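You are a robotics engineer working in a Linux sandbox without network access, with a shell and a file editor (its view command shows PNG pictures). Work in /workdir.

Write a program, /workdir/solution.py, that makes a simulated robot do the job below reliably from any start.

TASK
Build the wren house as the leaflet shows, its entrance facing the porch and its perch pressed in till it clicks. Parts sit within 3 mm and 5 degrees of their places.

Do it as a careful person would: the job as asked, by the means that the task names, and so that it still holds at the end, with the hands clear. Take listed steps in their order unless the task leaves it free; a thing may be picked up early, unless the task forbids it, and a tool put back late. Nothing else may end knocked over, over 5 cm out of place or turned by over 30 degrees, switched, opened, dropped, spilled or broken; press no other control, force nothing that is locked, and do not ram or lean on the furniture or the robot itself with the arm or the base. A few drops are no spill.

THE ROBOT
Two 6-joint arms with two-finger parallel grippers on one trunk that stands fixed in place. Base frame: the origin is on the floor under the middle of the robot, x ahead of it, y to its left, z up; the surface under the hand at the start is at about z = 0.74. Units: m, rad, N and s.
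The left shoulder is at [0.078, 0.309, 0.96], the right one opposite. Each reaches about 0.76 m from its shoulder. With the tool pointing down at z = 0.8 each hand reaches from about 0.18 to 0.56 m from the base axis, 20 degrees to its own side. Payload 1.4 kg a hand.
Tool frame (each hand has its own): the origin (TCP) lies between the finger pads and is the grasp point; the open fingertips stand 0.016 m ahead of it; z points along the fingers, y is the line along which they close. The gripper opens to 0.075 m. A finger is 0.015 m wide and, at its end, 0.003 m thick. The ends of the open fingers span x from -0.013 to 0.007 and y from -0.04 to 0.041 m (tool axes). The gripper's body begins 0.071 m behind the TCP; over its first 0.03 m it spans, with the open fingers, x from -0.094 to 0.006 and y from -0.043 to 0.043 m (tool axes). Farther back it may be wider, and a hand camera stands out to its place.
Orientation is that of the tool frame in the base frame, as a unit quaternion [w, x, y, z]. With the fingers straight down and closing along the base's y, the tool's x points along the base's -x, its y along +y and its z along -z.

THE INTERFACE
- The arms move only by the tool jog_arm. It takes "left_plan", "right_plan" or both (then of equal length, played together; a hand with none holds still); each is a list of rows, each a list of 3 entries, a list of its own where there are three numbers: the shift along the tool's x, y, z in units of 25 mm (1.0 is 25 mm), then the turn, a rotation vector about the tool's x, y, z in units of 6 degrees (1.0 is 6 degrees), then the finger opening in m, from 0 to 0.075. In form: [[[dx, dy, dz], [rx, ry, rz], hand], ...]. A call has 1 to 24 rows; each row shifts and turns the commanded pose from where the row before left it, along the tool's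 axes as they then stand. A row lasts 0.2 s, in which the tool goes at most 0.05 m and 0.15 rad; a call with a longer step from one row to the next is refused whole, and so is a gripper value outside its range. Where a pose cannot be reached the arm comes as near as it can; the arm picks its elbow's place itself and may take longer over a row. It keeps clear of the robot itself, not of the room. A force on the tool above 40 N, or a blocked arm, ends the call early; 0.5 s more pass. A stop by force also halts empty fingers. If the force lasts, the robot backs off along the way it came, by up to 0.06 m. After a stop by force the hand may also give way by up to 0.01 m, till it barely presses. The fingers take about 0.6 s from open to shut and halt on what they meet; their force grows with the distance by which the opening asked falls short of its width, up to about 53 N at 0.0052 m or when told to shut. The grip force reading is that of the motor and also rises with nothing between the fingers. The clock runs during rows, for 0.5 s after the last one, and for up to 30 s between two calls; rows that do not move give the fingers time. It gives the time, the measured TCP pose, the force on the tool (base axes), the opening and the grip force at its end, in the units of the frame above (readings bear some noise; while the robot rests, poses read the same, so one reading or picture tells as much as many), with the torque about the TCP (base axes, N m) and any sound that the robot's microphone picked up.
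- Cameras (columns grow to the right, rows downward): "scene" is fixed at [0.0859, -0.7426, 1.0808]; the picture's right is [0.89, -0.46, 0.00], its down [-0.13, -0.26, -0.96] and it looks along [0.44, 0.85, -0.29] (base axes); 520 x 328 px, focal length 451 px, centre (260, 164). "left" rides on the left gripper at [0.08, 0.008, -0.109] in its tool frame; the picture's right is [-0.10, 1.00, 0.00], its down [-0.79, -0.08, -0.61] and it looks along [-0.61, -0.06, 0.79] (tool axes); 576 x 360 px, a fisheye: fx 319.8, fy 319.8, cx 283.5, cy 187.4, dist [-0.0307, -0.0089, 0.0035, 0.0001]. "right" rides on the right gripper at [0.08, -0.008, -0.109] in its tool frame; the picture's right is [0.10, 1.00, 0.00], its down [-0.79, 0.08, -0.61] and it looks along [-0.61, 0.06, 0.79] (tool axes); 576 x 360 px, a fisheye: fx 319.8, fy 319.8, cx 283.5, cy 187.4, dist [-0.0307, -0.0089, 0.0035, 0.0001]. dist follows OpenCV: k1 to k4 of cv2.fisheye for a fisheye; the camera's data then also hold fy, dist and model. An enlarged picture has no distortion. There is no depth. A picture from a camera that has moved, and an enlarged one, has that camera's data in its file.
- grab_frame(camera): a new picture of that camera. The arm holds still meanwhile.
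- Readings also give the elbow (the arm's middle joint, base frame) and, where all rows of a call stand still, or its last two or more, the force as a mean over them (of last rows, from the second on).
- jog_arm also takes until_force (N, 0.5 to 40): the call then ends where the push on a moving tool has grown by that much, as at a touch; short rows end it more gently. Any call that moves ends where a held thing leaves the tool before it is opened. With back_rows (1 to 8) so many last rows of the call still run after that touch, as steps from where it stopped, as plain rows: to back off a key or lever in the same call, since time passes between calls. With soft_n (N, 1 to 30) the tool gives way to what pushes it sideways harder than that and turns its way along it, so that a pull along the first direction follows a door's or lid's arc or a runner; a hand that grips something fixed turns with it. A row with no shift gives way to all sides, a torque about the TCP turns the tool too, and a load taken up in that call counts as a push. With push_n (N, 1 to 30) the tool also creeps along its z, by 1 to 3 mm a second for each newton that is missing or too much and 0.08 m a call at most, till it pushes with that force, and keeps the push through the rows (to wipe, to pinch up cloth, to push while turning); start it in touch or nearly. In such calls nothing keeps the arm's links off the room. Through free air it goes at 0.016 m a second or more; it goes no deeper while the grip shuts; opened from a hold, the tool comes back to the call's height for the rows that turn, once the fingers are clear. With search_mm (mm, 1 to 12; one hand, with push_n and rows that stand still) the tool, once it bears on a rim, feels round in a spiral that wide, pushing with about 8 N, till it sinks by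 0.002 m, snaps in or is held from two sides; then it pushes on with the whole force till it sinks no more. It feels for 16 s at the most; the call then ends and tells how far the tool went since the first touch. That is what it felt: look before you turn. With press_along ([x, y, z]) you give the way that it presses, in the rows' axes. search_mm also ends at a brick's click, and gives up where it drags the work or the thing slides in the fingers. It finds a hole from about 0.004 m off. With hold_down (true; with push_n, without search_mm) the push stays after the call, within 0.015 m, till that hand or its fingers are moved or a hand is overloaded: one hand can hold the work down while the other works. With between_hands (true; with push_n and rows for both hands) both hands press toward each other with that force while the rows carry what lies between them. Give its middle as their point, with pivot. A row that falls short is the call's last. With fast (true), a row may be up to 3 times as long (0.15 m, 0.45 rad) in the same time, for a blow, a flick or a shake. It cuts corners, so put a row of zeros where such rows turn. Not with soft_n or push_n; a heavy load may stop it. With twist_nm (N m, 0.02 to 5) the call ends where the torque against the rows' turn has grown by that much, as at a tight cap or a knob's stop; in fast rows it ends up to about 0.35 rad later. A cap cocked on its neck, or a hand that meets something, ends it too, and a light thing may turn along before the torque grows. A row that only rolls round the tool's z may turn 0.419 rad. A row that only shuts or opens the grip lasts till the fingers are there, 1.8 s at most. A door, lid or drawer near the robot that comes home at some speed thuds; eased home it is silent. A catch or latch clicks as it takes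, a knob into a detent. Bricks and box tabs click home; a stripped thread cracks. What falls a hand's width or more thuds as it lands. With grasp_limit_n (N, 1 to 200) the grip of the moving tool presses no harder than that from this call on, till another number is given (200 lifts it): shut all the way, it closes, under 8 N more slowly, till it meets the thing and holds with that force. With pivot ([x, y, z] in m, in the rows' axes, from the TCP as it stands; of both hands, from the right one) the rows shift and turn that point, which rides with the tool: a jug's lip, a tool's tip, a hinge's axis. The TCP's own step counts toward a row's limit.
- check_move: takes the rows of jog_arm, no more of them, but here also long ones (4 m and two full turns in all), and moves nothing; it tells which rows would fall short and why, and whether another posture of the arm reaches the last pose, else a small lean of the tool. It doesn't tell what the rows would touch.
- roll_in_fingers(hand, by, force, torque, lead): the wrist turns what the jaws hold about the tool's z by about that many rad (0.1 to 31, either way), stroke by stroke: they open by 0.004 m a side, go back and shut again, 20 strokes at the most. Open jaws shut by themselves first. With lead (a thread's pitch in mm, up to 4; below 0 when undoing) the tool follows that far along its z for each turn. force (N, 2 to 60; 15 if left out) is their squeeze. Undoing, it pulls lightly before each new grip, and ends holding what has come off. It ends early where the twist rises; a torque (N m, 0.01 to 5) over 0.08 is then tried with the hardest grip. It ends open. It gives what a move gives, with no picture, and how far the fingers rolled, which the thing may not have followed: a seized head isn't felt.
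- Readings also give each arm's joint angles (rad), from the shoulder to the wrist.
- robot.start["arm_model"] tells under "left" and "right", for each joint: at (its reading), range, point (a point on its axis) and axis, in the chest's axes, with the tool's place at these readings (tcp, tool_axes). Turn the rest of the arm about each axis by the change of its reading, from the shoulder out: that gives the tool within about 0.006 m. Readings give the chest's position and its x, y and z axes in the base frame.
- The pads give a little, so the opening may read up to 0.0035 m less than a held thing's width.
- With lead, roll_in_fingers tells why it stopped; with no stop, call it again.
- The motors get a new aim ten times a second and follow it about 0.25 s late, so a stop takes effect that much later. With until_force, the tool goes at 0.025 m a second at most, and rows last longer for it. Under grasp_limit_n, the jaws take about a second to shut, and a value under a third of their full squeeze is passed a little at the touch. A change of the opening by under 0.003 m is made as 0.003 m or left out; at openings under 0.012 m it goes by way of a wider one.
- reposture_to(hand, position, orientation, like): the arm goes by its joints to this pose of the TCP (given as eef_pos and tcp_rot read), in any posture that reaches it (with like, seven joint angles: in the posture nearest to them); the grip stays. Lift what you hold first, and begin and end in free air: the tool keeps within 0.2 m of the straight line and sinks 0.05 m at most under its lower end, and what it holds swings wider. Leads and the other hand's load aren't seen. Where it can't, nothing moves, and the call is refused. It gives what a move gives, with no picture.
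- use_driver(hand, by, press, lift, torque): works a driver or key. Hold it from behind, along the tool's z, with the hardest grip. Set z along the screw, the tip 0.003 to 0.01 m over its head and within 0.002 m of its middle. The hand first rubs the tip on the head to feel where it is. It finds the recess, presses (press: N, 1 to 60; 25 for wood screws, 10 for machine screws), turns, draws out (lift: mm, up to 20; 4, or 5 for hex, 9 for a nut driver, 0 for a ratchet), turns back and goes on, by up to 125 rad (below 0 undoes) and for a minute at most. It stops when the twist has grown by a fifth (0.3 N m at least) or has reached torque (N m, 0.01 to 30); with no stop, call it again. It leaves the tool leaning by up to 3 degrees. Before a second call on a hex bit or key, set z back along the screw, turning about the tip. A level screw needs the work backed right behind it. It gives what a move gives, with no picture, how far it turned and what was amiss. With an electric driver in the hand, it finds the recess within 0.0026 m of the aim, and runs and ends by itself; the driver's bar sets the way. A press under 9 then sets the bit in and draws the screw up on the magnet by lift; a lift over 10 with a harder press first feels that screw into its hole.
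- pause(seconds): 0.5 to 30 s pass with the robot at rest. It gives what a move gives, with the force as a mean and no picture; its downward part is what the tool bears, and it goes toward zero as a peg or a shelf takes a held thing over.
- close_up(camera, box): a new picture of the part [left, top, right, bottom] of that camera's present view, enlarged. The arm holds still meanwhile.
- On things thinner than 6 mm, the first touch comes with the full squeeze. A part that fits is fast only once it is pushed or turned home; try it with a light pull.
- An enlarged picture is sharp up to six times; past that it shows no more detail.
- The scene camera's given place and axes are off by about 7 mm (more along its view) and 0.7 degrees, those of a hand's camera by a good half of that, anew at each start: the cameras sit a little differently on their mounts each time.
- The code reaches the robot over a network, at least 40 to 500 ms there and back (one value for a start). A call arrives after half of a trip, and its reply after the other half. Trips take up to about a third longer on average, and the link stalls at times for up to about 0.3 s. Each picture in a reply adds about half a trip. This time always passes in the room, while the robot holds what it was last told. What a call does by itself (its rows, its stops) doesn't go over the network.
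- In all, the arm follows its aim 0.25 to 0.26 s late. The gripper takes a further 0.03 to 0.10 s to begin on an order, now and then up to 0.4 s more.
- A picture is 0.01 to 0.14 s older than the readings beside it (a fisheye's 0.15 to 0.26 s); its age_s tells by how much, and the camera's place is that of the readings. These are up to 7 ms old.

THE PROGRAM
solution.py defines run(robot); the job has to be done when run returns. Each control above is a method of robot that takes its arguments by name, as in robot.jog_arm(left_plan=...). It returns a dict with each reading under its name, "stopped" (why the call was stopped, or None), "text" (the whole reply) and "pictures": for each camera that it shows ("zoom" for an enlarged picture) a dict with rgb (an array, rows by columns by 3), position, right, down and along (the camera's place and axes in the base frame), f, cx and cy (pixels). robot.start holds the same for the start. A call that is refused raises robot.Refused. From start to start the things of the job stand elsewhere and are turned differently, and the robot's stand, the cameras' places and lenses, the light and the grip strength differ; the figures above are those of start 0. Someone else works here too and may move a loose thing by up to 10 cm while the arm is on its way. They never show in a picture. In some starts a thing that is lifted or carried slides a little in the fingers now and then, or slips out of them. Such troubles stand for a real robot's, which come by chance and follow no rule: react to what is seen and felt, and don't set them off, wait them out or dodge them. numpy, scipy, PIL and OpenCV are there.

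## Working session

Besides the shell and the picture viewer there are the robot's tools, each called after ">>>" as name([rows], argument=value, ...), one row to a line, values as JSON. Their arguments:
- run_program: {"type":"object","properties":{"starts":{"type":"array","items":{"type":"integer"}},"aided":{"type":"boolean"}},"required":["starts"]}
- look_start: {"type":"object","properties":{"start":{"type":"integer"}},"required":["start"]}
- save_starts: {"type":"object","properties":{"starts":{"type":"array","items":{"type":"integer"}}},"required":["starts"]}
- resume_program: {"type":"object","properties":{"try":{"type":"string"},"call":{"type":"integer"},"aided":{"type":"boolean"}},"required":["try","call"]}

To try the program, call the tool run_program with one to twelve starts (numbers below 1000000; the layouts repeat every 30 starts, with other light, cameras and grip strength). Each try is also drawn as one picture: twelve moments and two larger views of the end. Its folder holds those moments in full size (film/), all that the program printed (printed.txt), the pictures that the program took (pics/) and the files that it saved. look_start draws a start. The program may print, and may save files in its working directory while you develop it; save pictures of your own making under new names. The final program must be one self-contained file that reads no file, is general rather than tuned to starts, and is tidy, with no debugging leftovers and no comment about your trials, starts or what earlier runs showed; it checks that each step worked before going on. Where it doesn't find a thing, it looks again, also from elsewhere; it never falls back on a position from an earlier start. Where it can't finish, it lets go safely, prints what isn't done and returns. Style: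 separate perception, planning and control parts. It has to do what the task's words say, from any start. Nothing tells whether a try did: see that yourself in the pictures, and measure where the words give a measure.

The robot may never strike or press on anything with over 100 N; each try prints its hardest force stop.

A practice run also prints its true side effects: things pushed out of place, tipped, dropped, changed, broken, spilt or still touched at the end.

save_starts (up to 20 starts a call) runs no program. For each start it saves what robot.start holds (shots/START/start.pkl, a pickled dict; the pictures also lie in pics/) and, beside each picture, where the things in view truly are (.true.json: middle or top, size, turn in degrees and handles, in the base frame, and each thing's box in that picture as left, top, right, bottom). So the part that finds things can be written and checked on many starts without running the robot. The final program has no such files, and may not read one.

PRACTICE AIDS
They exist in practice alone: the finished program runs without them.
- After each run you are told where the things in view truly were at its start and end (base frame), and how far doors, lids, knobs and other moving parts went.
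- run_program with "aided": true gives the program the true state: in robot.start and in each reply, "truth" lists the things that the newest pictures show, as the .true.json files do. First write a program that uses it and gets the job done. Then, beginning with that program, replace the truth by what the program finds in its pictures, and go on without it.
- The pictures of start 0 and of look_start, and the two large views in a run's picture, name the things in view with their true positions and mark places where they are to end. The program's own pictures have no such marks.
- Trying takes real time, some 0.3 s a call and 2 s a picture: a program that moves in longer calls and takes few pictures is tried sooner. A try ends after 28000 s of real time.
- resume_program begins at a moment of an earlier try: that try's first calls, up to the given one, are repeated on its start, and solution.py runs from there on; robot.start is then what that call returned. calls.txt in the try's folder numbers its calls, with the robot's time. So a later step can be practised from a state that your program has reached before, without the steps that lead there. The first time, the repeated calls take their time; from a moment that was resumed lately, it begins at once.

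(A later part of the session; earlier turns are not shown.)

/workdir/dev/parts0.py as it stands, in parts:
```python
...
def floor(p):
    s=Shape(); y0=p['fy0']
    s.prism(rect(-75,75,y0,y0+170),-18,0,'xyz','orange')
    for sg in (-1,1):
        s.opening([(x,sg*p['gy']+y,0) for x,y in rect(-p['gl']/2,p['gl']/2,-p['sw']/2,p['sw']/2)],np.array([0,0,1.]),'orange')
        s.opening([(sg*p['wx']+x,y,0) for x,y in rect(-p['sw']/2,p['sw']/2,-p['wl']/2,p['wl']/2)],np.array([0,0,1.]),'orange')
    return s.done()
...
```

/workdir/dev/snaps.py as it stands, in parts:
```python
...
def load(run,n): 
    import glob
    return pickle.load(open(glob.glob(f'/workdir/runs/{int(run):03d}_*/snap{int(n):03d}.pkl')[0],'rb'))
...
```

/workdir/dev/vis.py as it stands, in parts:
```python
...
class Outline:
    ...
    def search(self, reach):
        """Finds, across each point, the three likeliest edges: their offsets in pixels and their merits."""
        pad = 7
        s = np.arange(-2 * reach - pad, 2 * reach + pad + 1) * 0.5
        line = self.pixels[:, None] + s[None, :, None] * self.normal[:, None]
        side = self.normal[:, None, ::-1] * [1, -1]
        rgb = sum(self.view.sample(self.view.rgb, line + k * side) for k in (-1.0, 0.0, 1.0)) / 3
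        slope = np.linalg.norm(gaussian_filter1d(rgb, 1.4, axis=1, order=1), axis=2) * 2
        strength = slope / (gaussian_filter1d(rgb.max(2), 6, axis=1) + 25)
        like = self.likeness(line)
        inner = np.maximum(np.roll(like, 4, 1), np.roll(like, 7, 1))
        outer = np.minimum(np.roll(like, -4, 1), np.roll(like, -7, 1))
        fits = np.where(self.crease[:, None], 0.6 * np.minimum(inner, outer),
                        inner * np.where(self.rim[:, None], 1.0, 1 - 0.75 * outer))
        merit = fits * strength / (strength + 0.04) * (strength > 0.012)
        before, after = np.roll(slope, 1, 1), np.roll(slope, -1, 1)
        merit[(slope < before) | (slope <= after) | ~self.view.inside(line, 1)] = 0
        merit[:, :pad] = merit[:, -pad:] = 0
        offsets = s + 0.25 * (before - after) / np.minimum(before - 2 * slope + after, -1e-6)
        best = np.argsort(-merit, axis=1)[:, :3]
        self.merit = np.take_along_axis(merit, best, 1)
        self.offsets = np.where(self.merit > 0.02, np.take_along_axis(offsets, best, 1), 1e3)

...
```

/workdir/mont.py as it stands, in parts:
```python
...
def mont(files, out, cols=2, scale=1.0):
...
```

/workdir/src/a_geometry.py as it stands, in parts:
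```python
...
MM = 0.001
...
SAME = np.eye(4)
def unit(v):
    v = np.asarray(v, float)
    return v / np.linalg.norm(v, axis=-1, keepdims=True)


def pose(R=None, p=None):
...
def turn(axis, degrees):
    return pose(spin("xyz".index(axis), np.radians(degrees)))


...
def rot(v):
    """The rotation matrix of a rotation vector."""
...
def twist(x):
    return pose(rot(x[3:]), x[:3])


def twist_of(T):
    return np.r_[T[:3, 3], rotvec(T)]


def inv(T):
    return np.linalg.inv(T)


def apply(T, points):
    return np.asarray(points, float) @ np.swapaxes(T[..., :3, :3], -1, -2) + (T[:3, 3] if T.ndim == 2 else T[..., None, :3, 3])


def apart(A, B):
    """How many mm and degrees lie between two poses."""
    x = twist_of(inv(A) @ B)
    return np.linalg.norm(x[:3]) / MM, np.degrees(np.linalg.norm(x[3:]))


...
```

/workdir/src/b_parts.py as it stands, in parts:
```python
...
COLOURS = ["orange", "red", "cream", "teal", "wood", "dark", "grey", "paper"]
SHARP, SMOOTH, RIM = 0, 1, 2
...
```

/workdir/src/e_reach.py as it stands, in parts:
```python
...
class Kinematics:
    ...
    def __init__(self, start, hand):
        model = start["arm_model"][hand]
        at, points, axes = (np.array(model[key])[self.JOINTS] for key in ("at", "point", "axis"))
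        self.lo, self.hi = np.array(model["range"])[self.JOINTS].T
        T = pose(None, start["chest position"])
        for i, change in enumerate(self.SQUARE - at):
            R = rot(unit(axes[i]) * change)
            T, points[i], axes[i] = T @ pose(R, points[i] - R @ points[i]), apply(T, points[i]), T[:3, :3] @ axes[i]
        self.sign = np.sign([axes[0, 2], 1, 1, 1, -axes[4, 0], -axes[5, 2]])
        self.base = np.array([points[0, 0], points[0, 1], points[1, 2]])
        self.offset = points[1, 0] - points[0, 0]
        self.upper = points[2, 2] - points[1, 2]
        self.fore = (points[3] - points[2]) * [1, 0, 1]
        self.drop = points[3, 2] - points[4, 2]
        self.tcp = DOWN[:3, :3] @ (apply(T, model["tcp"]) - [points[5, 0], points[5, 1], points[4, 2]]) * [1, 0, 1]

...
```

>>> run_program(starts=[30,32,33,35,39,40,47,49,52,56,57,58])

```text
start 30: the program ran to its end; ended at 16 s after 20 calls; force stops 0; side effects: none; picture: runs/012_start30/film.png
truly, at the start (base frame, m): wren house floor middle [0.439, 0.061, 0.749], turned -75.0 degrees; plain gable middle [0.549, 0.352, 0.828], turned -86.0 degrees; entrance gable middle [0.479, 0.347, 0.828], turned -86.0 degrees; wren house wall middle [0.404, 0.341, 0.803], turned -86.0 degrees; roof panel middle [0.5, -0.158, 0.759], turned -87.0 degrees; wren house wall middle [0.334, 0.336, 0.803], turned -86.0 degrees; roof panel middle [0.506, -0.278, 0.759], turned -87.0 degrees; ridge beam middle [0.347, -0.189, 0.758], turned 3.0 degrees; perch middle [0.389, -0.306, 0.755], turned -155.0 degrees; roof parts board middle [0.448, -0.22, 0.751], turned -87.0 degrees; slotted wall board middle [0.439, 0.344, 0.752], turned -86.0 degrees
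truly, at the end (base frame, m): wren house floor middle [0.439, 0.061, 0.749], turned -75.0 degrees; plain gable middle [0.549, 0.352, 0.828], turned -86.0 degrees; entrance gable middle [0.479, 0.347, 0.828], turned -86.0 degrees; wren house wall middle [0.404, 0.341, 0.803], turned -86.0 degrees; roof panel middle [0.5, -0.158, 0.759], turned -87.0 degrees; wren house wall middle [0.334, 0.336, 0.803], turned -86.0 degrees; roof panel middle [0.506, -0.278, 0.759], turned -87.0 degrees; ridge beam middle [0.347, -0.189, 0.758], turned 3.0 degrees; perch middle [0.389, -0.306, 0.755], turned -155.0 degrees; roof parts board middle [0.448, -0.22, 0.751], turned -87.0 degrees; slotted wall board middle [0.439, 0.344, 0.752], turned -86.0 degrees

start 32: the program ran to its end; ended at 18 s after 20 calls; force stops 0; side effects: none; picture: runs/012_start32/film.png
truly, at the start (base frame, m): wren house floor middle [0.368, 0.057, 0.749], turned 31.0 degrees; plain gable middle [0.448, 0.349, 0.828], turned -82.0 degrees; entrance gable middle [0.379, 0.34, 0.828], turned -82.0 degrees; wren house wall middle [0.305, 0.329, 0.803], turned -82.0 degrees; roof panel middle [0.374, -0.161, 0.759], turned 82.0 degrees; wren house wall middle [0.235, 0.319, 0.803], turned -82.0 degrees; roof panel middle [0.409, -0.286, 0.759], turned -106.0 degrees; ridge beam middle [0.244, -0.185, 0.758], turned -1.0 degrees; perch middle [0.237, -0.3, 0.776], turned 89.0 degrees; roof parts board middle [0.343, -0.222, 0.751], turned -91.0 degrees; slotted wall board middle [0.339, 0.334, 0.752], turned -82.0 degrees; wren house leaflet middle [0.652, -0.03, 0.873], turned -78.0 degrees
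truly, at the end (base frame, m): wren house floor middle [0.368, 0.057, 0.749], turned 31.0 degrees; plain gable middle [0.448, 0.349, 0.828], turned -82.0 degrees; entrance gable middle [0.379, 0.34, 0.828], turned -82.0 degrees; wren house wall middle [0.305, 0.329, 0.803], turned -82.0 degrees; roof panel middle [0.374, -0.161, 0.759], turned 82.0 degrees; wren house wall middle [0.235, 0.319, 0.803], turned -82.0 degrees; roof panel middle [0.409, -0.286, 0.759], turned -106.0 degrees; ridge beam middle [0.244, -0.185, 0.758], turned -1.0 degrees; perch middle [0.237, -0.3, 0.776], turned 89.0 degrees; roof parts board middle [0.343, -0.222, 0.751], turned -91.0 degrees; slotted wall board middle [0.339, 0.334, 0.752], turned -82.0 degrees

start 33: the program ran to its end; ended at 21 s after 20 calls; force stops 0; side effects: none; picture: runs/012_start33/film.png
truly, at the start (base frame, m): wren house floor middle [0.53, 0.018, 0.749], turned 85.0 degrees; plain gable middle [0.602, 0.29, 0.828], turned -90.0 degrees; entrance gable middle [0.532, 0.29, 0.828], turned -90.0 degrees; wren house wall middle [0.457, 0.29, 0.803], turned -90.0 degrees; roof panel middle [0.533, -0.181, 0.759], turned -10.0 degrees; wren house wall middle [0.387, 0.29, 0.803], turned -90.0 degrees; roof panel middle [0.515, -0.367, 0.759], turned -63.0 degrees; ridge beam middle [0.395, -0.249, 0.758], turned -1.0 degrees; perch middle [0.462, -0.187, 0.755], turned -44.0 degrees; roof parts board middle [0.494, -0.286, 0.751], turned -91.0 degrees; slotted wall board middle [0.492, 0.29, 0.752], turned -90.0 degrees
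truly, at the end (base frame, m): wren house floor middle [0.53, 0.018, 0.749], turned 85.0 degrees; plain gable middle [0.602, 0.29, 0.828], turned -90.0 degrees; entrance gable middle [0.532, 0.29, 0.828], turned -90.0 degrees; wren house wall middle [0.457, 0.29, 0.803], turned -90.0 degrees; roof panel middle [0.533, -0.181, 0.759], turned -10.0 degrees; wren house wall middle [0.387, 0.29, 0.803], turned -90.0 degrees; roof panel middle [0.515, -0.367, 0.759], turned -63.0 degrees; ridge beam middle [0.395, -0.249, 0.758], turned -1.0 degrees; perch middle [0.462, -0.187, 0.755], turned -44.0 degrees; roof parts board middle [0.494, -0.286, 0.751], turned -91.0 degrees; slotted wall board middle [0.492, 0.29, 0.752], turned -90.0 degrees

start 35: the program ran to its end; ended at 22 s after 20 calls; force stops 0; side effects: none; picture: runs/012_start35/film.png
truly, at the start (base frame, m): wren house floor middle [0.295, 0.151, 0.749], turned 150.0 degrees; plain gable middle [0.452, 0.39, 0.828], turned -90.0 degrees; entrance gable middle [0.382, 0.39, 0.828], turned -90.0 degrees; wren house wall middle [0.307, 0.39, 0.803], turned -90.0 degrees; roof panel middle [0.343, -0.08, 0.759], turned 14.0 degrees; wren house wall middle [0.237, 0.39, 0.803], turned -90.0 degrees; roof panel middle [0.427, -0.259, 0.759], turned -54.0 degrees; ridge beam middle [0.244, -0.138, 0.758], turned 1.0 degrees; perch middle [0.278, -0.278, 0.755], turned 85.0 degrees; slotted wall board middle [0.342, 0.39, 0.752], turned -90.0 degrees; roof parts board middle [0.345, -0.17, 0.751], turned -89.0 degrees
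truly, at the end (base frame, m): wren house floor middle [0.295, 0.151, 0.749], turned 150.0 degrees; plain gable middle [0.452, 0.39, 0.828], turned -90.0 degrees; entrance gable middle [0.382, 0.39, 0.828], turned -90.0 degrees; wren house wall middle [0.307, 0.39, 0.803], turned -90.0 degrees; roof panel middle [0.343, -0.08, 0.759], turned 14.0 degrees; wren house wall middle [0.237, 0.39, 0.803], turned -90.0 degrees; roof panel middle [0.427, -0.259, 0.759], turned -54.0 degrees; ridge beam middle [0.244, -0.138, 0.758], turned 1.0 degrees; perch middle [0.278, -0.278, 0.755], turned 85.0 degrees; roof parts board middle [0.345, -0.17, 0.751], turned -89.0 degrees; slotted wall board middle [0.342, 0.39, 0.752], turned -90.0 degrees; wren house leaflet middle [0.654, 0.194, 0.873], turned -81.0 degrees

start 39: the program ran to its end; ended at 15 s after 20 calls; force stops 0; side effects: none; picture: runs/012_start39/film.png
truly, at the start (base frame, m): wren house floor middle [0.285, -0.022, 0.749], turned 66.0 degrees; plain gable middle [0.447, 0.227, 0.828], turned -95.0 degrees; entrance gable middle [0.377, 0.233, 0.828], turned -95.0 degrees; wren house wall middle [0.303, 0.239, 0.803], turned -95.0 degrees; roof panel middle [0.422, -0.237, 0.759], turned 90.0 degrees; wren house wall middle [0.233, 0.244, 0.803], turned -95.0 degrees; roof panel middle [0.44, -0.387, 0.759], turned -118.0 degrees; ridge beam middle [0.238, -0.269, 0.758], turned -3.0 degrees; perch middle [0.328, -0.413, 0.755], turned -122.0 degrees; roof parts board middle [0.336, -0.309, 0.751], turned -93.0 degrees; slotted wall board middle [0.337, 0.236, 0.752], turned -95.0 degrees; wren house leaflet middle [0.657, -0.078, 0.873], turned -90.0 degrees
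truly, at the end (base frame, m): wren house floor middle [0.285, -0.022, 0.749], turned 66.0 degrees; plain gable middle [0.447, 0.227, 0.828], turned -95.0 degrees; entrance gable middle [0.377, 0.233, 0.828], turned -95.0 degrees; wren house wall middle [0.303, 0.239, 0.803], turned -95.0 degrees; roof panel middle [0.422, -0.237, 0.759], turned 90.0 degrees; wren house wall middle [0.233, 0.244, 0.803], turned -95.0 degrees; roof panel middle [0.44, -0.387, 0.759], turned -118.0 degrees; ridge beam middle [0.238, -0.269, 0.758], turned -3.0 degrees; perch middle [0.328, -0.413, 0.755], turned -122.0 degrees; roof parts board middle [0.336, -0.309, 0.751], turned -93.0 degrees; slotted wall board middle [0.337, 0.236, 0.752], turned -95.0 degrees; wren house leaflet middle [0.657, -0.078, 0.873], turned -90.0 degrees

start 40: the program ran to its end; ended at 21 s after 20 calls; force stops 0; side effects: none; picture: runs/012_start40/film.png
truly, at the start (base frame, m): wren house floor middle [0.462, 0.196, 0.749], turned 26.0 degrees; plain gable middle [0.602, 0.44, 0.828], turned -90.0 degrees; entrance gable middle [0.532, 0.44, 0.828], turned -90.0 degrees; wren house wall middle [0.457, 0.44, 0.803], turned -90.0 degrees; roof panel middle [0.527, -0.019, 0.759], turned -20.0 degrees; wren house wall middle [0.387, 0.44, 0.803], turned -90.0 degrees; roof panel middle [0.568, -0.177, 0.759], turned 78.0 degrees; ridge beam middle [0.408, -0.065, 0.758], turned -3.0 degrees; perch middle [0.394, -0.225, 0.755], turned 89.0 degrees; slotted wall board middle [0.492, 0.44, 0.752], turned -90.0 degrees; roof parts board middle [0.485, -0.122, 0.751], turned -92.0 degrees
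truly, at the end (base frame, m): wren house floor middle [0.462, 0.196, 0.749], turned 26.0 degrees; plain gable middle [0.602, 0.44, 0.828], turned -90.0 degrees; entrance gable middle [0.532, 0.44, 0.828], turned -90.0 degrees; wren house wall middle [0.457, 0.44, 0.803], turned -90.0 degrees; roof panel middle [0.527, -0.019, 0.759], turned -20.0 degrees; wren house wall middle [0.387, 0.44, 0.803], turned -90.0 degrees; roof panel middle [0.568, -0.177, 0.759], turned 78.0 degrees; ridge beam middle [0.408, -0.065, 0.758], turned -3.0 degrees; perch middle [0.394, -0.225, 0.755], turned 89.0 degrees; roof parts board middle [0.485, -0.122, 0.751], turned -92.0 degrees; slotted wall board middle [0.492, 0.44, 0.752], turned -90.0 degrees

start 47: the program ran to its end; ended at 18 s after 20 calls; force stops 0; side effects: none; picture: runs/012_start47/film.png
truly, at the start (base frame, m): wren house floor middle [0.408, 0.097, 0.749], turned 44.0 degrees; plain gable middle [0.448, 0.344, 0.828], turned -91.0 degrees; entrance gable middle [0.378, 0.345, 0.828], turned -91.0 degrees; wren house wall middle [0.303, 0.346, 0.803], turned -91.0 degrees; roof panel middle [0.4, -0.117, 0.759], turned -168.0 degrees; wren house wall middle [0.233, 0.347, 0.803], turned -91.0 degrees; roof panel middle [0.303, -0.322, 0.759], turned 151.0 degrees; ridge beam middle [0.232, -0.131, 0.758], turned -3.0 degrees; perch middle [0.297, -0.138, 0.755], turned 1.0 degrees; roof parts board middle [0.338, -0.216, 0.751], turned -91.0 degrees; slotted wall board middle [0.338, 0.345, 0.752], turned -91.0 degrees; wren house leaflet middle [0.669, 0.08, 0.873], turned -86.0 degrees
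truly, at the end (base frame, m): wren house floor middle [0.408, 0.097, 0.749], turned 44.0 degrees; plain gable middle [0.448, 0.344, 0.828], turned -91.0 degrees; entrance gable middle [0.378, 0.345, 0.828], turned -91.0 degrees; wren house wall middle [0.303, 0.346, 0.803], turned -91.0 degrees; roof panel middle [0.4, -0.117, 0.759], turned -168.0 degrees; wren house wall middle [0.233, 0.347, 0.803], turned -91.0 degrees; roof panel middle [0.303, -0.322, 0.759], turned 151.0 degrees; ridge beam middle [0.232, -0.131, 0.758], turned -3.0 degrees; perch middle [0.297, -0.138, 0.755], turned 1.0 degrees; roof parts board middle [0.338, -0.216, 0.751], turned -91.0 degrees; slotted wall board middle [0.338, 0.345, 0.752], turned -91.0 degrees

start 49: the program ran to its end; ended at 16 s after 20 calls; force stops 0; side effects: none; picture: runs/012_start49/film.png
truly, at the start (base frame, m): wren house floor middle [0.402, 0.089, 0.749], turned 37.0 degrees; plain gable middle [0.499, 0.335, 0.828], turned -96.0 degrees; entrance gable middle [0.429, 0.342, 0.828], turned -96.0 degrees; wren house wall middle [0.355, 0.349, 0.803], turned -96.0 degrees; roof panel middle [0.406, -0.126, 0.759], turned -123.0 degrees; wren house wall middle [0.285, 0.356, 0.803], turned -96.0 degrees; roof panel middle [0.444, -0.316, 0.759], turned -26.0 degrees; ridge beam middle [0.291, -0.203, 0.758], turned 6.0 degrees; perch middle [0.298, -0.318, 0.776], turned 96.0 degrees; slotted wall board middle [0.389, 0.346, 0.752], turned -96.0 degrees; roof parts board middle [0.394, -0.228, 0.751], turned -84.0 degrees
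truly, at the end (base frame, m): wren house floor middle [0.402, 0.089, 0.749], turned 37.0 degrees; plain gable middle [0.499, 0.335, 0.828], turned -96.0 degrees; entrance gable middle [0.429, 0.342, 0.828], turned -96.0 degrees; wren house wall middle [0.355, 0.349, 0.803], turned -96.0 degrees; roof panel middle [0.406, -0.126, 0.759], turned -123.0 degrees; wren house wall middle [0.285, 0.356, 0.803], turned -96.0 degrees; roof panel middle [0.444, -0.316, 0.759], turned -26.0 degrees; ridge beam middle [0.291, -0.203, 0.758], turned 6.0 degrees; perch middle [0.298, -0.318, 0.776], turned 96.0 degrees; roof parts board middle [0.394, -0.228, 0.751], turned -84.0 degrees; slotted wall board middle [0.389, 0.346, 0.752], turned -96.0 degrees

start 52: the program ran to its end; ended at 15 s after 20 calls; force stops 0; side effects: none; picture: runs/012_start52/film.png
truly, at the start (base frame, m): wren house floor middle [0.443, 0.167, 0.749], turned 19.0 degrees; plain gable middle [0.599, 0.418, 0.828], turned -88.0 degrees; entrance gable middle [0.529, 0.416, 0.828], turned -88.0 degrees; wren house wall middle [0.454, 0.414, 0.803], turned -88.0 degrees; roof panel middle [0.551, -0.063, 0.759], turned -88.0 degrees; wren house wall middle [0.384, 0.412, 0.803], turned -88.0 degrees; roof panel middle [0.592, -0.227, 0.759], turned 53.0 degrees; ridge beam middle [0.423, -0.049, 0.758], turned 14.0 degrees; perch middle [0.45, -0.22, 0.755], turned 20.0 degrees; roof parts board middle [0.498, -0.124, 0.751], turned -88.0 degrees; slotted wall board middle [0.489, 0.415, 0.752], turned -88.0 degrees
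truly, at the end (base frame, m): wren house floor middle [0.443, 0.167, 0.749], turned 19.0 degrees; plain gable middle [0.599, 0.418, 0.828], turned -88.0 degrees; entrance gable middle [0.529, 0.416, 0.828], turned -88.0 degrees; wren house wall middle [0.454, 0.414, 0.803], turned -88.0 degrees; roof panel middle [0.551, -0.063, 0.759], turned -88.0 degrees; wren house wall middle [0.384, 0.412, 0.803], turned -88.0 degrees; roof panel middle [0.592, -0.227, 0.759], turned 53.0 degrees; ridge beam middle [0.423, -0.049, 0.758], turned 14.0 degrees; perch middle [0.45, -0.22, 0.755], turned 20.0 degrees; slotted wall board middle [0.489, 0.415, 0.752], turned -88.0 degrees; roof parts board middle [0.498, -0.124, 0.751], turned -88.0 degrees

start 56: the program ran to its end; ended at 17 s after 20 calls; force stops 0; side effects: none; picture: runs/012_start56/film.png
truly, at the start (base frame, m): wren house floor middle [0.345, 0.093, 0.749], turned 36.0 degrees; plain gable middle [0.45, 0.403, 0.828], turned -88.0 degrees; entrance gable middle [0.38, 0.401, 0.828], turned -88.0 degrees; wren house wall middle [0.305, 0.398, 0.803], turned -88.0 degrees; roof panel middle [0.392, -0.14, 0.759], turned -93.0 degrees; wren house wall middle [0.235, 0.396, 0.803], turned -88.0 degrees; roof panel middle [0.386, -0.26, 0.759], turned -93.0 degrees; ridge beam middle [0.245, -0.131, 0.758], turned -30.0 degrees; perch middle [0.377, -0.199, 0.755], turned -72.0 degrees; roof parts board middle [0.334, -0.196, 0.751], turned -93.0 degrees; slotted wall board middle [0.34, 0.4, 0.752], turned -88.0 degrees; wren house leaflet middle [0.636, 0.062, 0.873], turned -85.0 degrees
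truly, at the end (base frame, m): wren house floor middle [0.345, 0.093, 0.749], turned 36.0 degrees; plain gable middle [0.45, 0.403, 0.828], turned -88.0 degrees; entrance gable middle [0.38, 0.401, 0.828], turned -88.0 degrees; wren house wall middle [0.305, 0.398, 0.803], turned -88.0 degrees; roof panel middle [0.392, -0.14, 0.759], turned -93.0 degrees; wren house wall middle [0.235, 0.396, 0.803], turned -88.0 degrees; roof panel middle [0.386, -0.26, 0.759], turned -93.0 degrees; ridge beam middle [0.245, -0.131, 0.758], turned -30.0 degrees; perch middle [0.377, -0.199, 0.755], turned -72.0 degrees; roof parts board middle [0.334, -0.196, 0.751], turned -93.0 degrees; slotted wall board middle [0.34, 0.4, 0.752], turned -88.0 degrees

start 57: the program ran to its end; ended at 18 s after 20 calls; force stops 0; side effects: none; picture: runs/012_start57/film.png
truly, at the start (base frame, m): wren house floor middle [0.456, -0.004, 0.749], turned 10.0 degrees; plain gable middle [0.551, 0.284, 0.828], turned -94.0 degrees; entrance gable middle [0.481, 0.29, 0.828], turned -94.0 degrees; wren house wall middle [0.406, 0.295, 0.803], turned -94.0 degrees; roof panel middle [0.388, -0.186, 0.759], turned 100.0 degrees; wren house wall middle [0.336, 0.301, 0.803], turned -94.0 degrees; roof panel middle [0.545, -0.359, 0.759], turned 123.0 degrees; ridge beam middle [0.353, -0.316, 0.758], turned -81.0 degrees; perch middle [0.385, -0.365, 0.755], turned -123.0 degrees; roof parts board middle [0.449, -0.282, 0.751], turned -87.0 degrees; slotted wall board middle [0.441, 0.293, 0.752], turned -94.0 degrees
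truly, at the end (base frame, m): wren house floor middle [0.456, -0.004, 0.749], turned 10.0 degrees; plain gable middle [0.551, 0.284, 0.828], turned -94.0 degrees; entrance gable middle [0.481, 0.29, 0.828], turned -94.0 degrees; wren house wall middle [0.406, 0.295, 0.803], turned -94.0 degrees; roof panel middle [0.388, -0.186, 0.759], turned 100.0 degrees; wren house wall middle [0.336, 0.301, 0.803], turned -94.0 degrees; roof panel middle [0.545, -0.359, 0.759], turned 123.0 degrees; ridge beam middle [0.353, -0.316, 0.758], turned -81.0 degrees; perch middle [0.385, -0.365, 0.755], turned -123.0 degrees; roof parts board middle [0.449, -0.282, 0.751], turned -87.0 degrees; slotted wall board middle [0.441, 0.293, 0.752], turned -94.0 degrees

start 58: the program ran to its end; ended at 22 s after 20 calls; force stops 0; side effects: none; picture: runs/012_start58/film.png
truly, at the start (base frame, m): wren house floor middle [0.477, 0.165, 0.749], turned 17.0 degrees; plain gable middle [0.551, 0.47, 0.828], turned -89.0 degrees; entrance gable middle [0.481, 0.469, 0.828], turned -89.0 degrees; wren house wall middle [0.406, 0.468, 0.803], turned -89.0 degrees; roof panel middle [0.453, -0.035, 0.759], turned -177.0 degrees; wren house wall middle [0.336, 0.466, 0.803], turned -89.0 degrees; roof panel middle [0.532, -0.206, 0.759], turned -119.0 degrees; ridge beam middle [0.341, -0.076, 0.758], turned 0.0 degrees; perch middle [0.405, -0.161, 0.755], turned -111.0 degrees; slotted wall board middle [0.441, 0.468, 0.752], turned -89.0 degrees; roof parts board middle [0.441, -0.11, 0.751], turned -90.0 degrees
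truly, at the end (base frame, m): wren house floor middle [0.477, 0.165, 0.749], turned 17.0 degrees; plain gable middle [0.551, 0.47, 0.828], turned -89.0 degrees; entrance gable middle [0.481, 0.469, 0.828], turned -89.0 degrees; wren house wall middle [0.406, 0.468, 0.803], turned -89.0 degrees; roof panel middle [0.453, -0.035, 0.759], turned -177.0 degrees; wren house wall middle [0.336, 0.466, 0.803], turned -89.0 degrees; roof panel middle [0.532, -0.206, 0.759], turned -119.0 degrees; ridge beam middle [0.341, -0.076, 0.758], turned 0.0 degrees; perch middle [0.405, -0.161, 0.755], turned -111.0 degrees; roof parts board middle [0.441, -0.11, 0.751], turned -90.0 degrees; slotted wall board middle [0.441, 0.468, 0.752], turned -89.0 degrees
```

```bash
cd /workdir/dev; python3 - <<'E'
import pickle,glob,numpy as np,snaps
ims=[]
for s in (32,40,58):
    ims+=[r['pic']['rgb'] for r in (pickle.load(open(f,'rb')) for f in sorted(glob.glob(f'/workdir/runs/012_start{s}/snap*.pkl'))) if r['tag']=='fish']
snaps.mont(ims,'/tmp/m.png',3,0.9)
E
```

```text
(no output)
```

View /tmp/m.png

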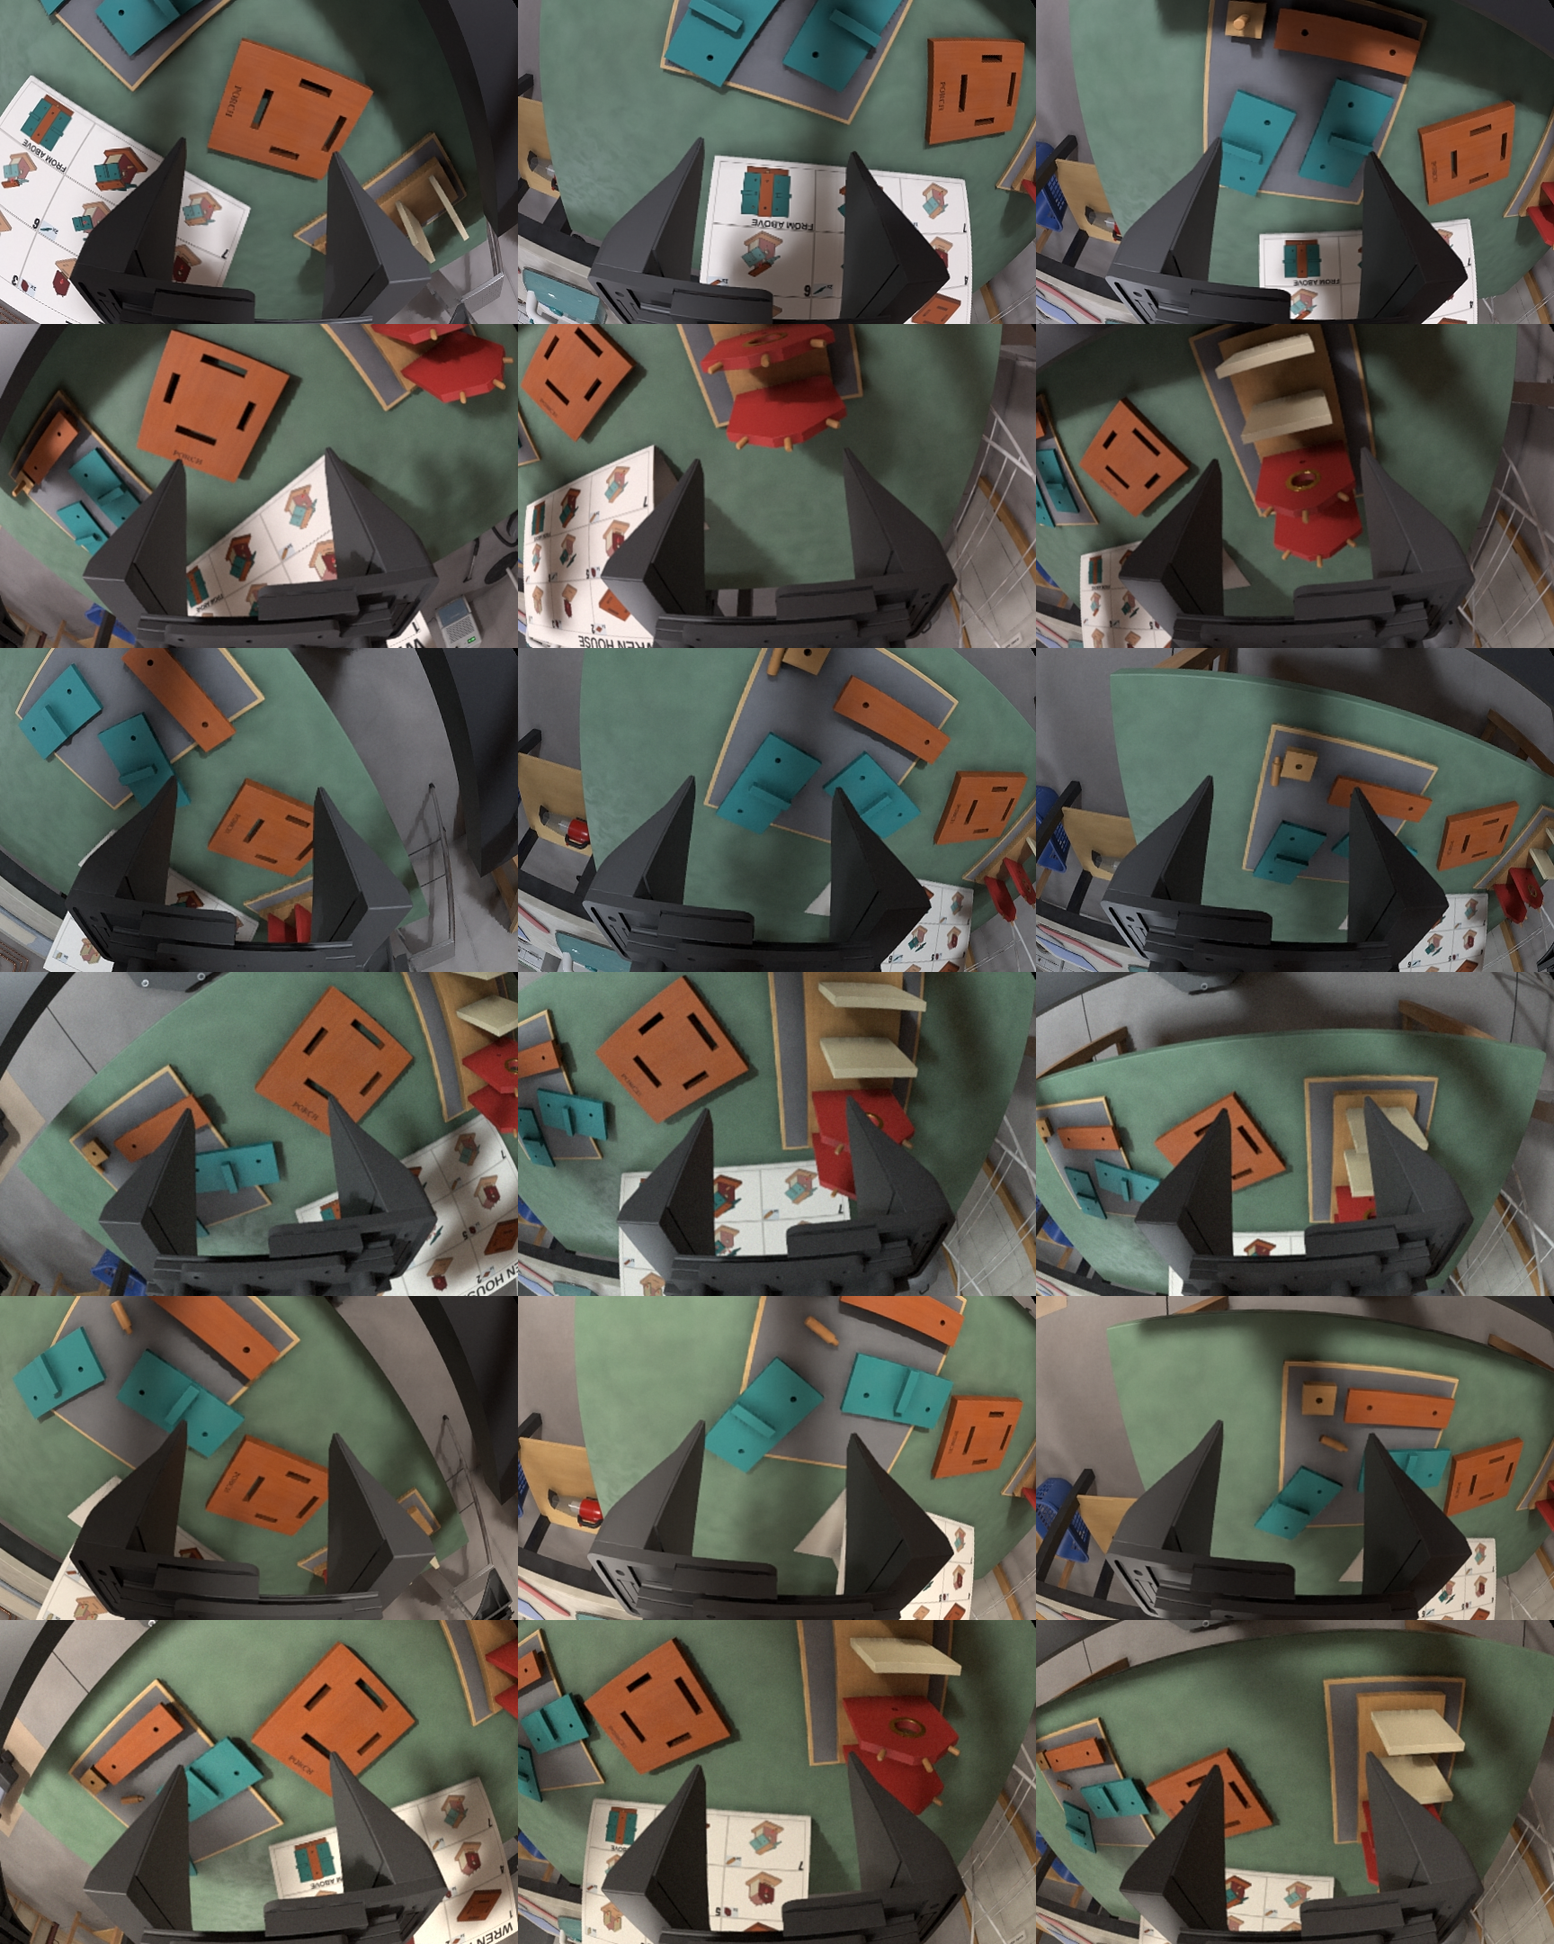

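```bash
cd /workdir/src; cat > c_vision.py <<'E'
from b_parts import *

# ======================================================================================================================
# Perception: finding the models in pictures
# ======================================================================================================================

# Colours, as lines with a width in the plane (log R/G, log B/G), once the bench top has been balanced to BENCH_HUE
BENCH_HUE = np.array([-0.17, -0.19])
HUES = {"orange": ((0.45, -0.36), (0.74, -0.80), 0.085), "red": ((0.80, -0.07), (1.40, -0.30), 0.13),
        "cream": ((0.03, -0.17), (0.14, -0.33), 0.06), "teal": ((-0.50, -0.02), (-1.30, -0.05), 0.10),
        "wood": ((0.20, -0.34), (0.42, -0.72), 0.06), "dark": ((0.0, 0.0), (0.10, -0.04), 0.06),
        "grey": ((0.02, 0.06), (0.09, -0.02), 0.05), "paper": ((0.03, -0.03), (0.12, -0.10), 0.05)}


def hue_of(rgb):
    logs = np.log(rgb + 6.0)
    return logs[..., [0, 2]] - logs[..., 1:2]


def colour_cast(pictures):
    """How far the colour of the green bench top lies off its usual one in these pictures."""
    rgb = np.vstack([cv2.blur(p["rgb"].astype(np.float32), (3, 3))[::2, ::2].reshape(-1, 3) for p in pictures])
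    hue = hue_of(rgb[rgb.max(1) > 45])
    a, b = hue.T
    green = (a < -0.03) & (a > -0.45) & (a + b < -0.24) & (a + b > -0.48)
    return np.median(hue[green], axis=0) - BENCH_HUE if green.sum() > 500 else np.zeros(2)


def camera_of(picture):
    axes = np.array([picture["right"], picture["down"], picture["along"]]).T
    return pose(Rotation.from_matrix(axes).as_matrix(), picture["position"])


class View:
    """One picture with its lens; camera is its pose in the frame in which things are placed."""

    def __init__(self, picture, cast):
        self.rgb = picture["rgb"].astype(np.float32)
        self.size = np.array(self.rgb.shape[1::-1])
        self.f = np.array([picture["f"], picture.get("fy", picture["f"])], float)
        self.dist = picture["dist"] if picture.get("model") == "fisheye" else None
        self.centre = np.array([picture["cx"], picture["cy"]], float) - 0.5
        self.hue = hue_of(cv2.GaussianBlur(self.rgb, (0, 0), 0.8)) - np.float32(cast)
        self.camera, self._maps = SAME, {}

    def _bend(self, angle):
        k, a2 = self.dist, angle * angle
        return angle * (1 + a2 * (k[0] + a2 * (k[1] + a2 * (k[2] + a2 * k[3]))))

    def project(self, P):
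        """The pixels of points given in the camera's frame."""
        if self.dist is None:
            return P[..., :2] / np.maximum(P[..., 2:], 1e-3) * self.f + self.centre
        r = np.hypot(P[..., 0], P[..., 1]) + 1e-9
        return P[..., :2] * (self._bend(np.minimum(np.arctan2(r, P[..., 2]), 1.5)) / r)[..., None] * self.f + self.centre

    def rays(self, pixels):
        m = (np.asarray(pixels, float) - self.centre) / self.f
        if self.dist is None:
            return unit(np.c_[m, np.ones(len(m))])
        r = np.linalg.norm(m, axis=1, keepdims=True) + 1e-12
        angle = r.copy()
        for _ in range(6):
            angle += r - self._bend(angle)
        return np.c_[m / r * np.sin(angle), np.cos(angle)]

    def inside(self, pixels, margin=3):
        return ((pixels > margin) & (pixels < self.size - 1 - margin)).all(-1)

    def likeness(self, colour):
        """For each pixel, from 0 to 1, how well it has that colour."""
        if colour not in self._maps:
            a, b, width = HUES[colour]
            d = np.subtract(b, a, dtype=np.float32)
            u, v = self.hue[..., 0] - np.float32(a[0]), self.hue[..., 1] - np.float32(a[1])
            s = np.clip((u * d[0] + v * d[1]) / (d @ d), 0, 1)
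            self._maps[colour] = np.exp(-((u - s * d[0]) ** 2 + (v - s * d[1]) ** 2) / np.float32(2 * width ** 2))
        return self._maps[colour]

    def covered(self, bodies):
        """A picture that is 1 where these bodies, a list of (shape, pose), appear."""
        mask = np.zeros(self.rgb.shape[:2], np.float32)
        for shape, T in bodies:
            for corners in shape.corners:
                P = apply(inv(self.camera) @ T, corners)
                if P[:, 2].min() > 0.005:
                    pixels = np.clip(self.project(P), -5000, 5000).astype(np.int32)
                    cv2.fillConvexPoly(mask, cv2.convexHull(pixels), 1)
        return mask


def sample(image, pixels):
    return cv2.remap(image, pixels.astype(np.float32), None, cv2.INTER_LINEAR, borderMode=cv2.BORDER_REPLICATE)


def hidden(P, bodies, slack=0.0008):
    """Which of the points P lie behind one of the bodies, all in the camera's frame."""
    reach = np.linalg.norm(P, axis=1)
    rays = P / reach[:, None]
    out = np.zeros(len(P), bool)
    for shape, T in bodies:
        middle = apply(T, shape.middle)
        near = np.flatnonzero(~out & (middle @ middle - (rays @ middle) ** 2 < shape.radius ** 2))
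        if not len(near):
            continue
        eye, local = -T[:3, 3] @ T[:3, :3], rays[near] @ T[:3, :3]
        for planes in shape.solids:
            rate = local @ planes[:, :3].T
            rate[np.abs(rate) < 1e-9] = 1e-9
            t = -(planes[:, :3] @ eye + planes[:, 3]) / rate
            enter = np.where(rate < 0, t, 0.0).max(1)
            leave = np.minimum(np.where(rate > 0, t, np.inf).min(1), reach[near])
            out[near[leave - enter > slack]] = True
    return out


def placed(group, T):
    return [(shape, T @ S) for shape, S in group]


class Outline:
    """The edge points of a group, a list of (shape, pose), that a view should show when the group stands at T."""

    def __init__(self, view, group, T, others=(), whole=False):
        self.view, self.to_camera = view, inv(view.camera)
        T = self.to_camera @ T
        bodies, rows = placed(group, T), []
        for (shape, S), (_, W) in zip(group, bodies):
            sight = unit(-W[:3, 3] @ W[:3, :3] - shape.points)
            f1, f2 = (shape.n1 * sight).sum(1), (shape.n2 * sight).sum(1)
            front, back = np.maximum(f1, f2), np.minimum(f1, f2)
            crease = (shape.kind == SHARP) & (back > 0)
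            keep = np.where(shape.kind == RIM, f1 > 0.25, (front > 0) & ((back <= 0) | (crease & (back > 0.1))))
            outward = np.where(shape.kind[:, None] == RIM, shape.n2, shape.n1 + shape.n2)
            rows.append(np.c_[apply(S, shape.points), shape.along @ S[:3, :3].T, outward @ S[:3, :3].T,
                              shape.kind, crease, shape.colour][keep])
        rows = np.vstack(rows)
        P = apply(T, rows[:, :3])
        keep = (P[:, 2] > 0.02) & (whole | view.inside(view.project(P)))
        keep[keep] = ~hidden(P[keep], bodies + placed(others, self.to_camera))
        rays = unit(P) @ T[:3, :3]
        across = np.cross(rays, rows[:, 3:6])
        keep &= np.linalg.norm(across, axis=1) > 0.2
        rows, P, across = rows[keep], P[keep], unit(across[keep])
        self.points, self.pixels = rows[:, :3], view.project(P)
        self.across = across * np.where((across * rows[:, 6:9]).sum(1) < 0, -1, 1)[:, None]
        step, out = (view.project(P + 1e-4 * v @ T[:3, :3].T) - self.pixels for v in (rows[:, 3:6], self.across))
        normal = unit(step[:, ::-1] * [1, -1] + 1e-12)
        self.normal = normal * np.where((out * normal).sum(1) < 0, -1, 1)[:, None]
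        self.per_mm = view.f[0] * MM / np.linalg.norm(P, axis=1)
        self.rim, self.crease, self.colour = rows[:, 9] == RIM, rows[:, 10] > 0, rows[:, 11].astype(int)

    def __len__(self):
        return len(self.points)

    def likeness(self, pixels, rows=slice(None)):
        """How well the pixels, a row of them for each point, have that point's colour."""
        out = np.zeros(pixels.shape[:2], np.float32)
        for colour in np.unique(self.colour[rows]):
            mine = self.colour[rows] == colour
            out[mine] = sample(self.view.likeness(COLOURS[colour]), pixels[mine])
        return out

    def silhouette(self, count):
        """The indices of about so many points on the outer contour."""
        rows = np.flatnonzero(~self.crease & ~self.rim)
        return rows[::max(1, len(rows) // count)]

    def find_edges(self, reach):
        """Finds, across each point, the three likeliest edges: their offsets in pixels and their merits."""
        pad = 7
        s = np.arange(-2 * reach - pad, 2 * reach + pad + 1) * 0.5
        line = self.pixels[:, None] + s[None, :, None] * self.normal[:, None]
        side = self.normal[:, None, ::-1] * [1, -1]
        rgb = sum(sample(self.view.rgb, line + k * side) for k in (-1.0, 0.0, 1.0)) / 3
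        slope = np.linalg.norm(gaussian_filter1d(rgb, 1.4, axis=1, order=1), axis=2) * 2
        strength = slope / (gaussian_filter1d(rgb.max(2), 6, axis=1) + 25)
        like = self.likeness(line)
        inner = np.maximum(np.roll(like, 4, 1), np.roll(like, 7, 1))
        outer = np.minimum(np.roll(like, -4, 1), np.roll(like, -7, 1))
        fits = np.where(self.crease[:, None], 0.6 * np.minimum(inner, outer),
                        inner * np.where(self.rim[:, None], 1.0, 1 - 0.75 * outer))
        merit = fits * strength / (strength + 0.04) * (strength > 0.012)
        before, after = np.roll(slope, 1, 1), np.roll(slope, -1, 1)
        merit[(slope < before) | (slope <= after) | ~self.view.inside(line, 1)] = 0
        merit[:, :pad] = merit[:, -pad:] = 0
        offsets = s + 0.25 * (before - after) / np.minimum(before - 2 * slope + after, -1e-6)
        best = np.argsort(-merit, axis=1)[:, :3]
        self.merit = np.take_along_axis(merit, best, 1)
        self.offsets = np.where(self.merit > 0.02, np.take_along_axis(offsets, best, 1), 1e3)

    def match(self, T, scale):
        """Misses against the best edges, in units of their scatter; their weights; their slopes by a twist of T."""
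        T = self.to_camera @ T
        P = apply(T, self.points)
        pixels = self.view.project(P)
        scatter = np.maximum(scale, np.hypot(0.9, 0.3 * self.per_mm))[:, None]
        slopes = np.stack([((self.view.project(P + 1e-5 * axis) - pixels) * self.normal).sum(1) / 1e-5
                           for axis in T[:3, :3].T], 1) / scatter
        misses = (self.offsets - ((pixels - self.pixels) * self.normal).sum(1)[:, None]) / scatter
        weights = self.merit / (1 + misses ** 2) ** 2
        pick = np.argmax(weights, 1)[:, None]
        return (np.take_along_axis(misses, pick, 1)[:, 0], np.take_along_axis(weights, pick, 1)[:, 0],
                np.c_[slopes, np.cross(self.points, slopes)])


class Fit:
    """The pose near a guess at which the edges of a group lie best on those in the views.

    share is the part of its visible contour that was found, and count the number of points; information and pull
    are the curvature and the slope of the evidence there, by a twist of the pose.
    """

    TRUST = 0.4

    def __init__(self, views, group, guess, covariance, others=(), reach=14, prior=None):
        prior, stiffness = guess if prior is None else prior, np.linalg.inv(covariance)
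        self.pose, self.outlines, self.count, self.share = guess, [], 0, 0.0
        for reach in [r for r in (24, 14, 7) if r <= reach] + [4, 3]:
            self.outlines = [o for o in (Outline(view, group, self.pose, others) for view in views) if len(o)]
            if not self.outlines:
                return
            for outline in self.outlines:
                outline.find_edges(reach)
            for scale in np.geomspace(0.7, 0.3, 4) * reach:
                self._weigh(scale)
                strain = stiffness @ twist_of(inv(prior) @ self.pose)
                self.pose = self.pose @ twist(np.linalg.solve(self.information + stiffness, self.pull - strain))
        miss, weight = self._weigh(0)
        found = (np.abs(miss) < 1.3) & (weight > 0.03)
        contour = np.concatenate([~o.crease for o in self.outlines])
        self.count, self.share = int(found[contour].sum()), float(found[contour].sum() / max(1, contour.sum()))

    def _weigh(self, scale):
        miss, weight, J = (np.concatenate(x) for x in zip(*(o.match(self.pose, scale) for o in self.outlines)))
        JW = J.T * weight * self.TRUST
        self.information, self.pull = JW @ J, JW @ miss
        return miss, weight

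    @property
    def merit(self):
        """Grows with the points found and falls with those missed."""
        return self.count * (1 - 1.5 * (1 / max(self.share, 0.01) - 1))


def align_by_colour(view, group, T, degrees):
    """Turns a group about the camera, by up to so many degrees, till its contour has its colour just inside."""
    outline = Outline(view, group, T)
    rows = outline.silhouette(250)
    rays = unit(apply(outline.to_camera @ T, outline.points[rows]))
    middle = unit(rays.mean(0))
    u = unit(np.cross(middle, [0, 1, 0]))
    grid = np.radians(np.linspace(-degrees, degrees, 29))
    turns = np.array([a * u + b * np.cross(middle, u) for a in grid for b in grid])
    pixels = view.project(rays[:, None] + np.cross(turns[None], rays[:, None]))
    depth = (grid[1] - grid[0]) * view.f[0] * outline.normal[rows, None]
    score = sum(outline.likeness(pixels - k * depth, rows) - outline.likeness(pixels + k * depth, rows) for k in (0.8, 1.6))
    score = (score * view.inside(pixels)).mean(0) - 0.1 * (turns ** 2).sum(1) / grid[-1] ** 2
    return view.camera @ pose(rot(turns[np.argmax(score)])) @ outline.to_camera @ T


def coloured_spots(view, colour, height, step, known):
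    """The cells of a level grid at that height which the view shows in this colour, but for the known bodies."""
    mask = (view.likeness(colour) > 0.45) & (view.covered(known) == 0)
    rows, columns = np.nonzero(cv2.erode(mask.astype(np.uint8), np.ones((3, 3))))
    rays = view.rays(np.c_[columns, rows]) @ view.camera[:3, :3].T
    reach = (height - view.camera[2, 3]) / np.minimum(rays[:, 2], -1e-6)
    spots = (view.camera[:3, 3] + reach[:, None] * rays)[(reach > 0) & (reach < 0.62)]
    spots = spots[(spots[:, 0] > 0.13) & (spots[:, 0] < 0.9) & (np.abs(spots[:, 1]) < 0.7), :2]
    return np.unique(np.round(spots / step), axis=0) * step


def guess_poses(views, group, rest, spots, headings, step, hand, count=4):
    """The likeliest poses of a group that lies as rest does, with rest's origin at one of the spots.

    A pose is judged by the colours just inside and just outside of its contour; hand covers part of the views.
    """
    open_parts = [1 - view.covered(placed([(hand, inv(view.mount))], view.camera)) for view in views]
    tiles = np.floor(spots / max(0.13, 12 * step))
    rated = []
    for tile in np.unique(tiles, axis=0):
        mine = np.c_[spots, np.zeros(len(spots))][(tiles == tile).all(1)]
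        middle = mine.mean(0)
        for heading in headings:
            T = pose(None, middle) @ turn("z", heading) @ rest
            score = np.zeros(len(mine))
            for view, open_part in zip(views, open_parts):
                outline = Outline(view, group, T, whole=True)
                rows = outline.silhouette(45)
                if len(rows) < 10:
                    continue
                moves = (mine - middle) @ outline.to_camera[:3, :3].T
                inner, outer = (view.project(apply(outline.to_camera @ T, outline.points[rows] + k * step *
                                                   outline.across[rows])[:, None] + moves) for k in (-1.1, 1.1))
                seen = view.inside(inner) * view.inside(outer) * sample(open_part, inner) * sample(open_part, outer)
                score += (seen * (outline.likeness(inner, rows) - outline.likeness(outer, rows) - 0.25)).mean(0)
            rated += [(score[k], pose(None, mine[k] - middle) @ T) for k in np.argsort(-score)[:2]]
    best = []
    for score, T in sorted(rated, key=lambda row: -row[0]):
        if score > 0.06 and len(best) < count and all(max(apart(T, other)[0] * MM / step / 3, apart(T, other)[1] / 25) > 1
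                                                      for other in best):
            best.append(T)
    return best
E
cat > /tmp/hue2.py <<'E'
import sys; sys.path.insert(0,'/workdir/src'); sys.path.insert(0,'/workdir/dev')
from c_vision import *; import pickle,glob,snaps
ims=[]
for s in (32,40,58,35,57):
    rs=[pickle.load(open(f,'rb')) for f in sorted(glob.glob(f'/workdir/runs/012_start{s}/snap*.pkl'))]
    cast=colour_cast([r['pic'] for r in rs if r['cam']=='right']); print(cast,colour_cast([r['pic'] for r in rs if r['cam']=='left']))
    v=View(rs[3 if s!=57 else 2]['pic'],cast)
    g=lambda *c: (np.stack([v.likeness(k) for k in c],-1)*255).astype(np.uint8)
    ims+=[v.rgb.astype(np.uint8),g('paper','dark','grey'),g('orange','wood','cream')]
snaps.mont(ims,'/tmp/m.png',3,0.9)
E
python3 /tmp/hue2.py
```

```text
[-0.00784262  0.08366055] [0.02512304 0.0527696 ]
[-0.04958113  0.07966703] [-0.03926237  0.04878992]
[ 0.03392426 -0.0182566 ] [ 0.0442919  -0.02608353]
[0.0259494  0.02020973] [0.04303638 0.01689524]
[-0.09573658  0.0529725 ] [0.0024132  0.01159233]
```

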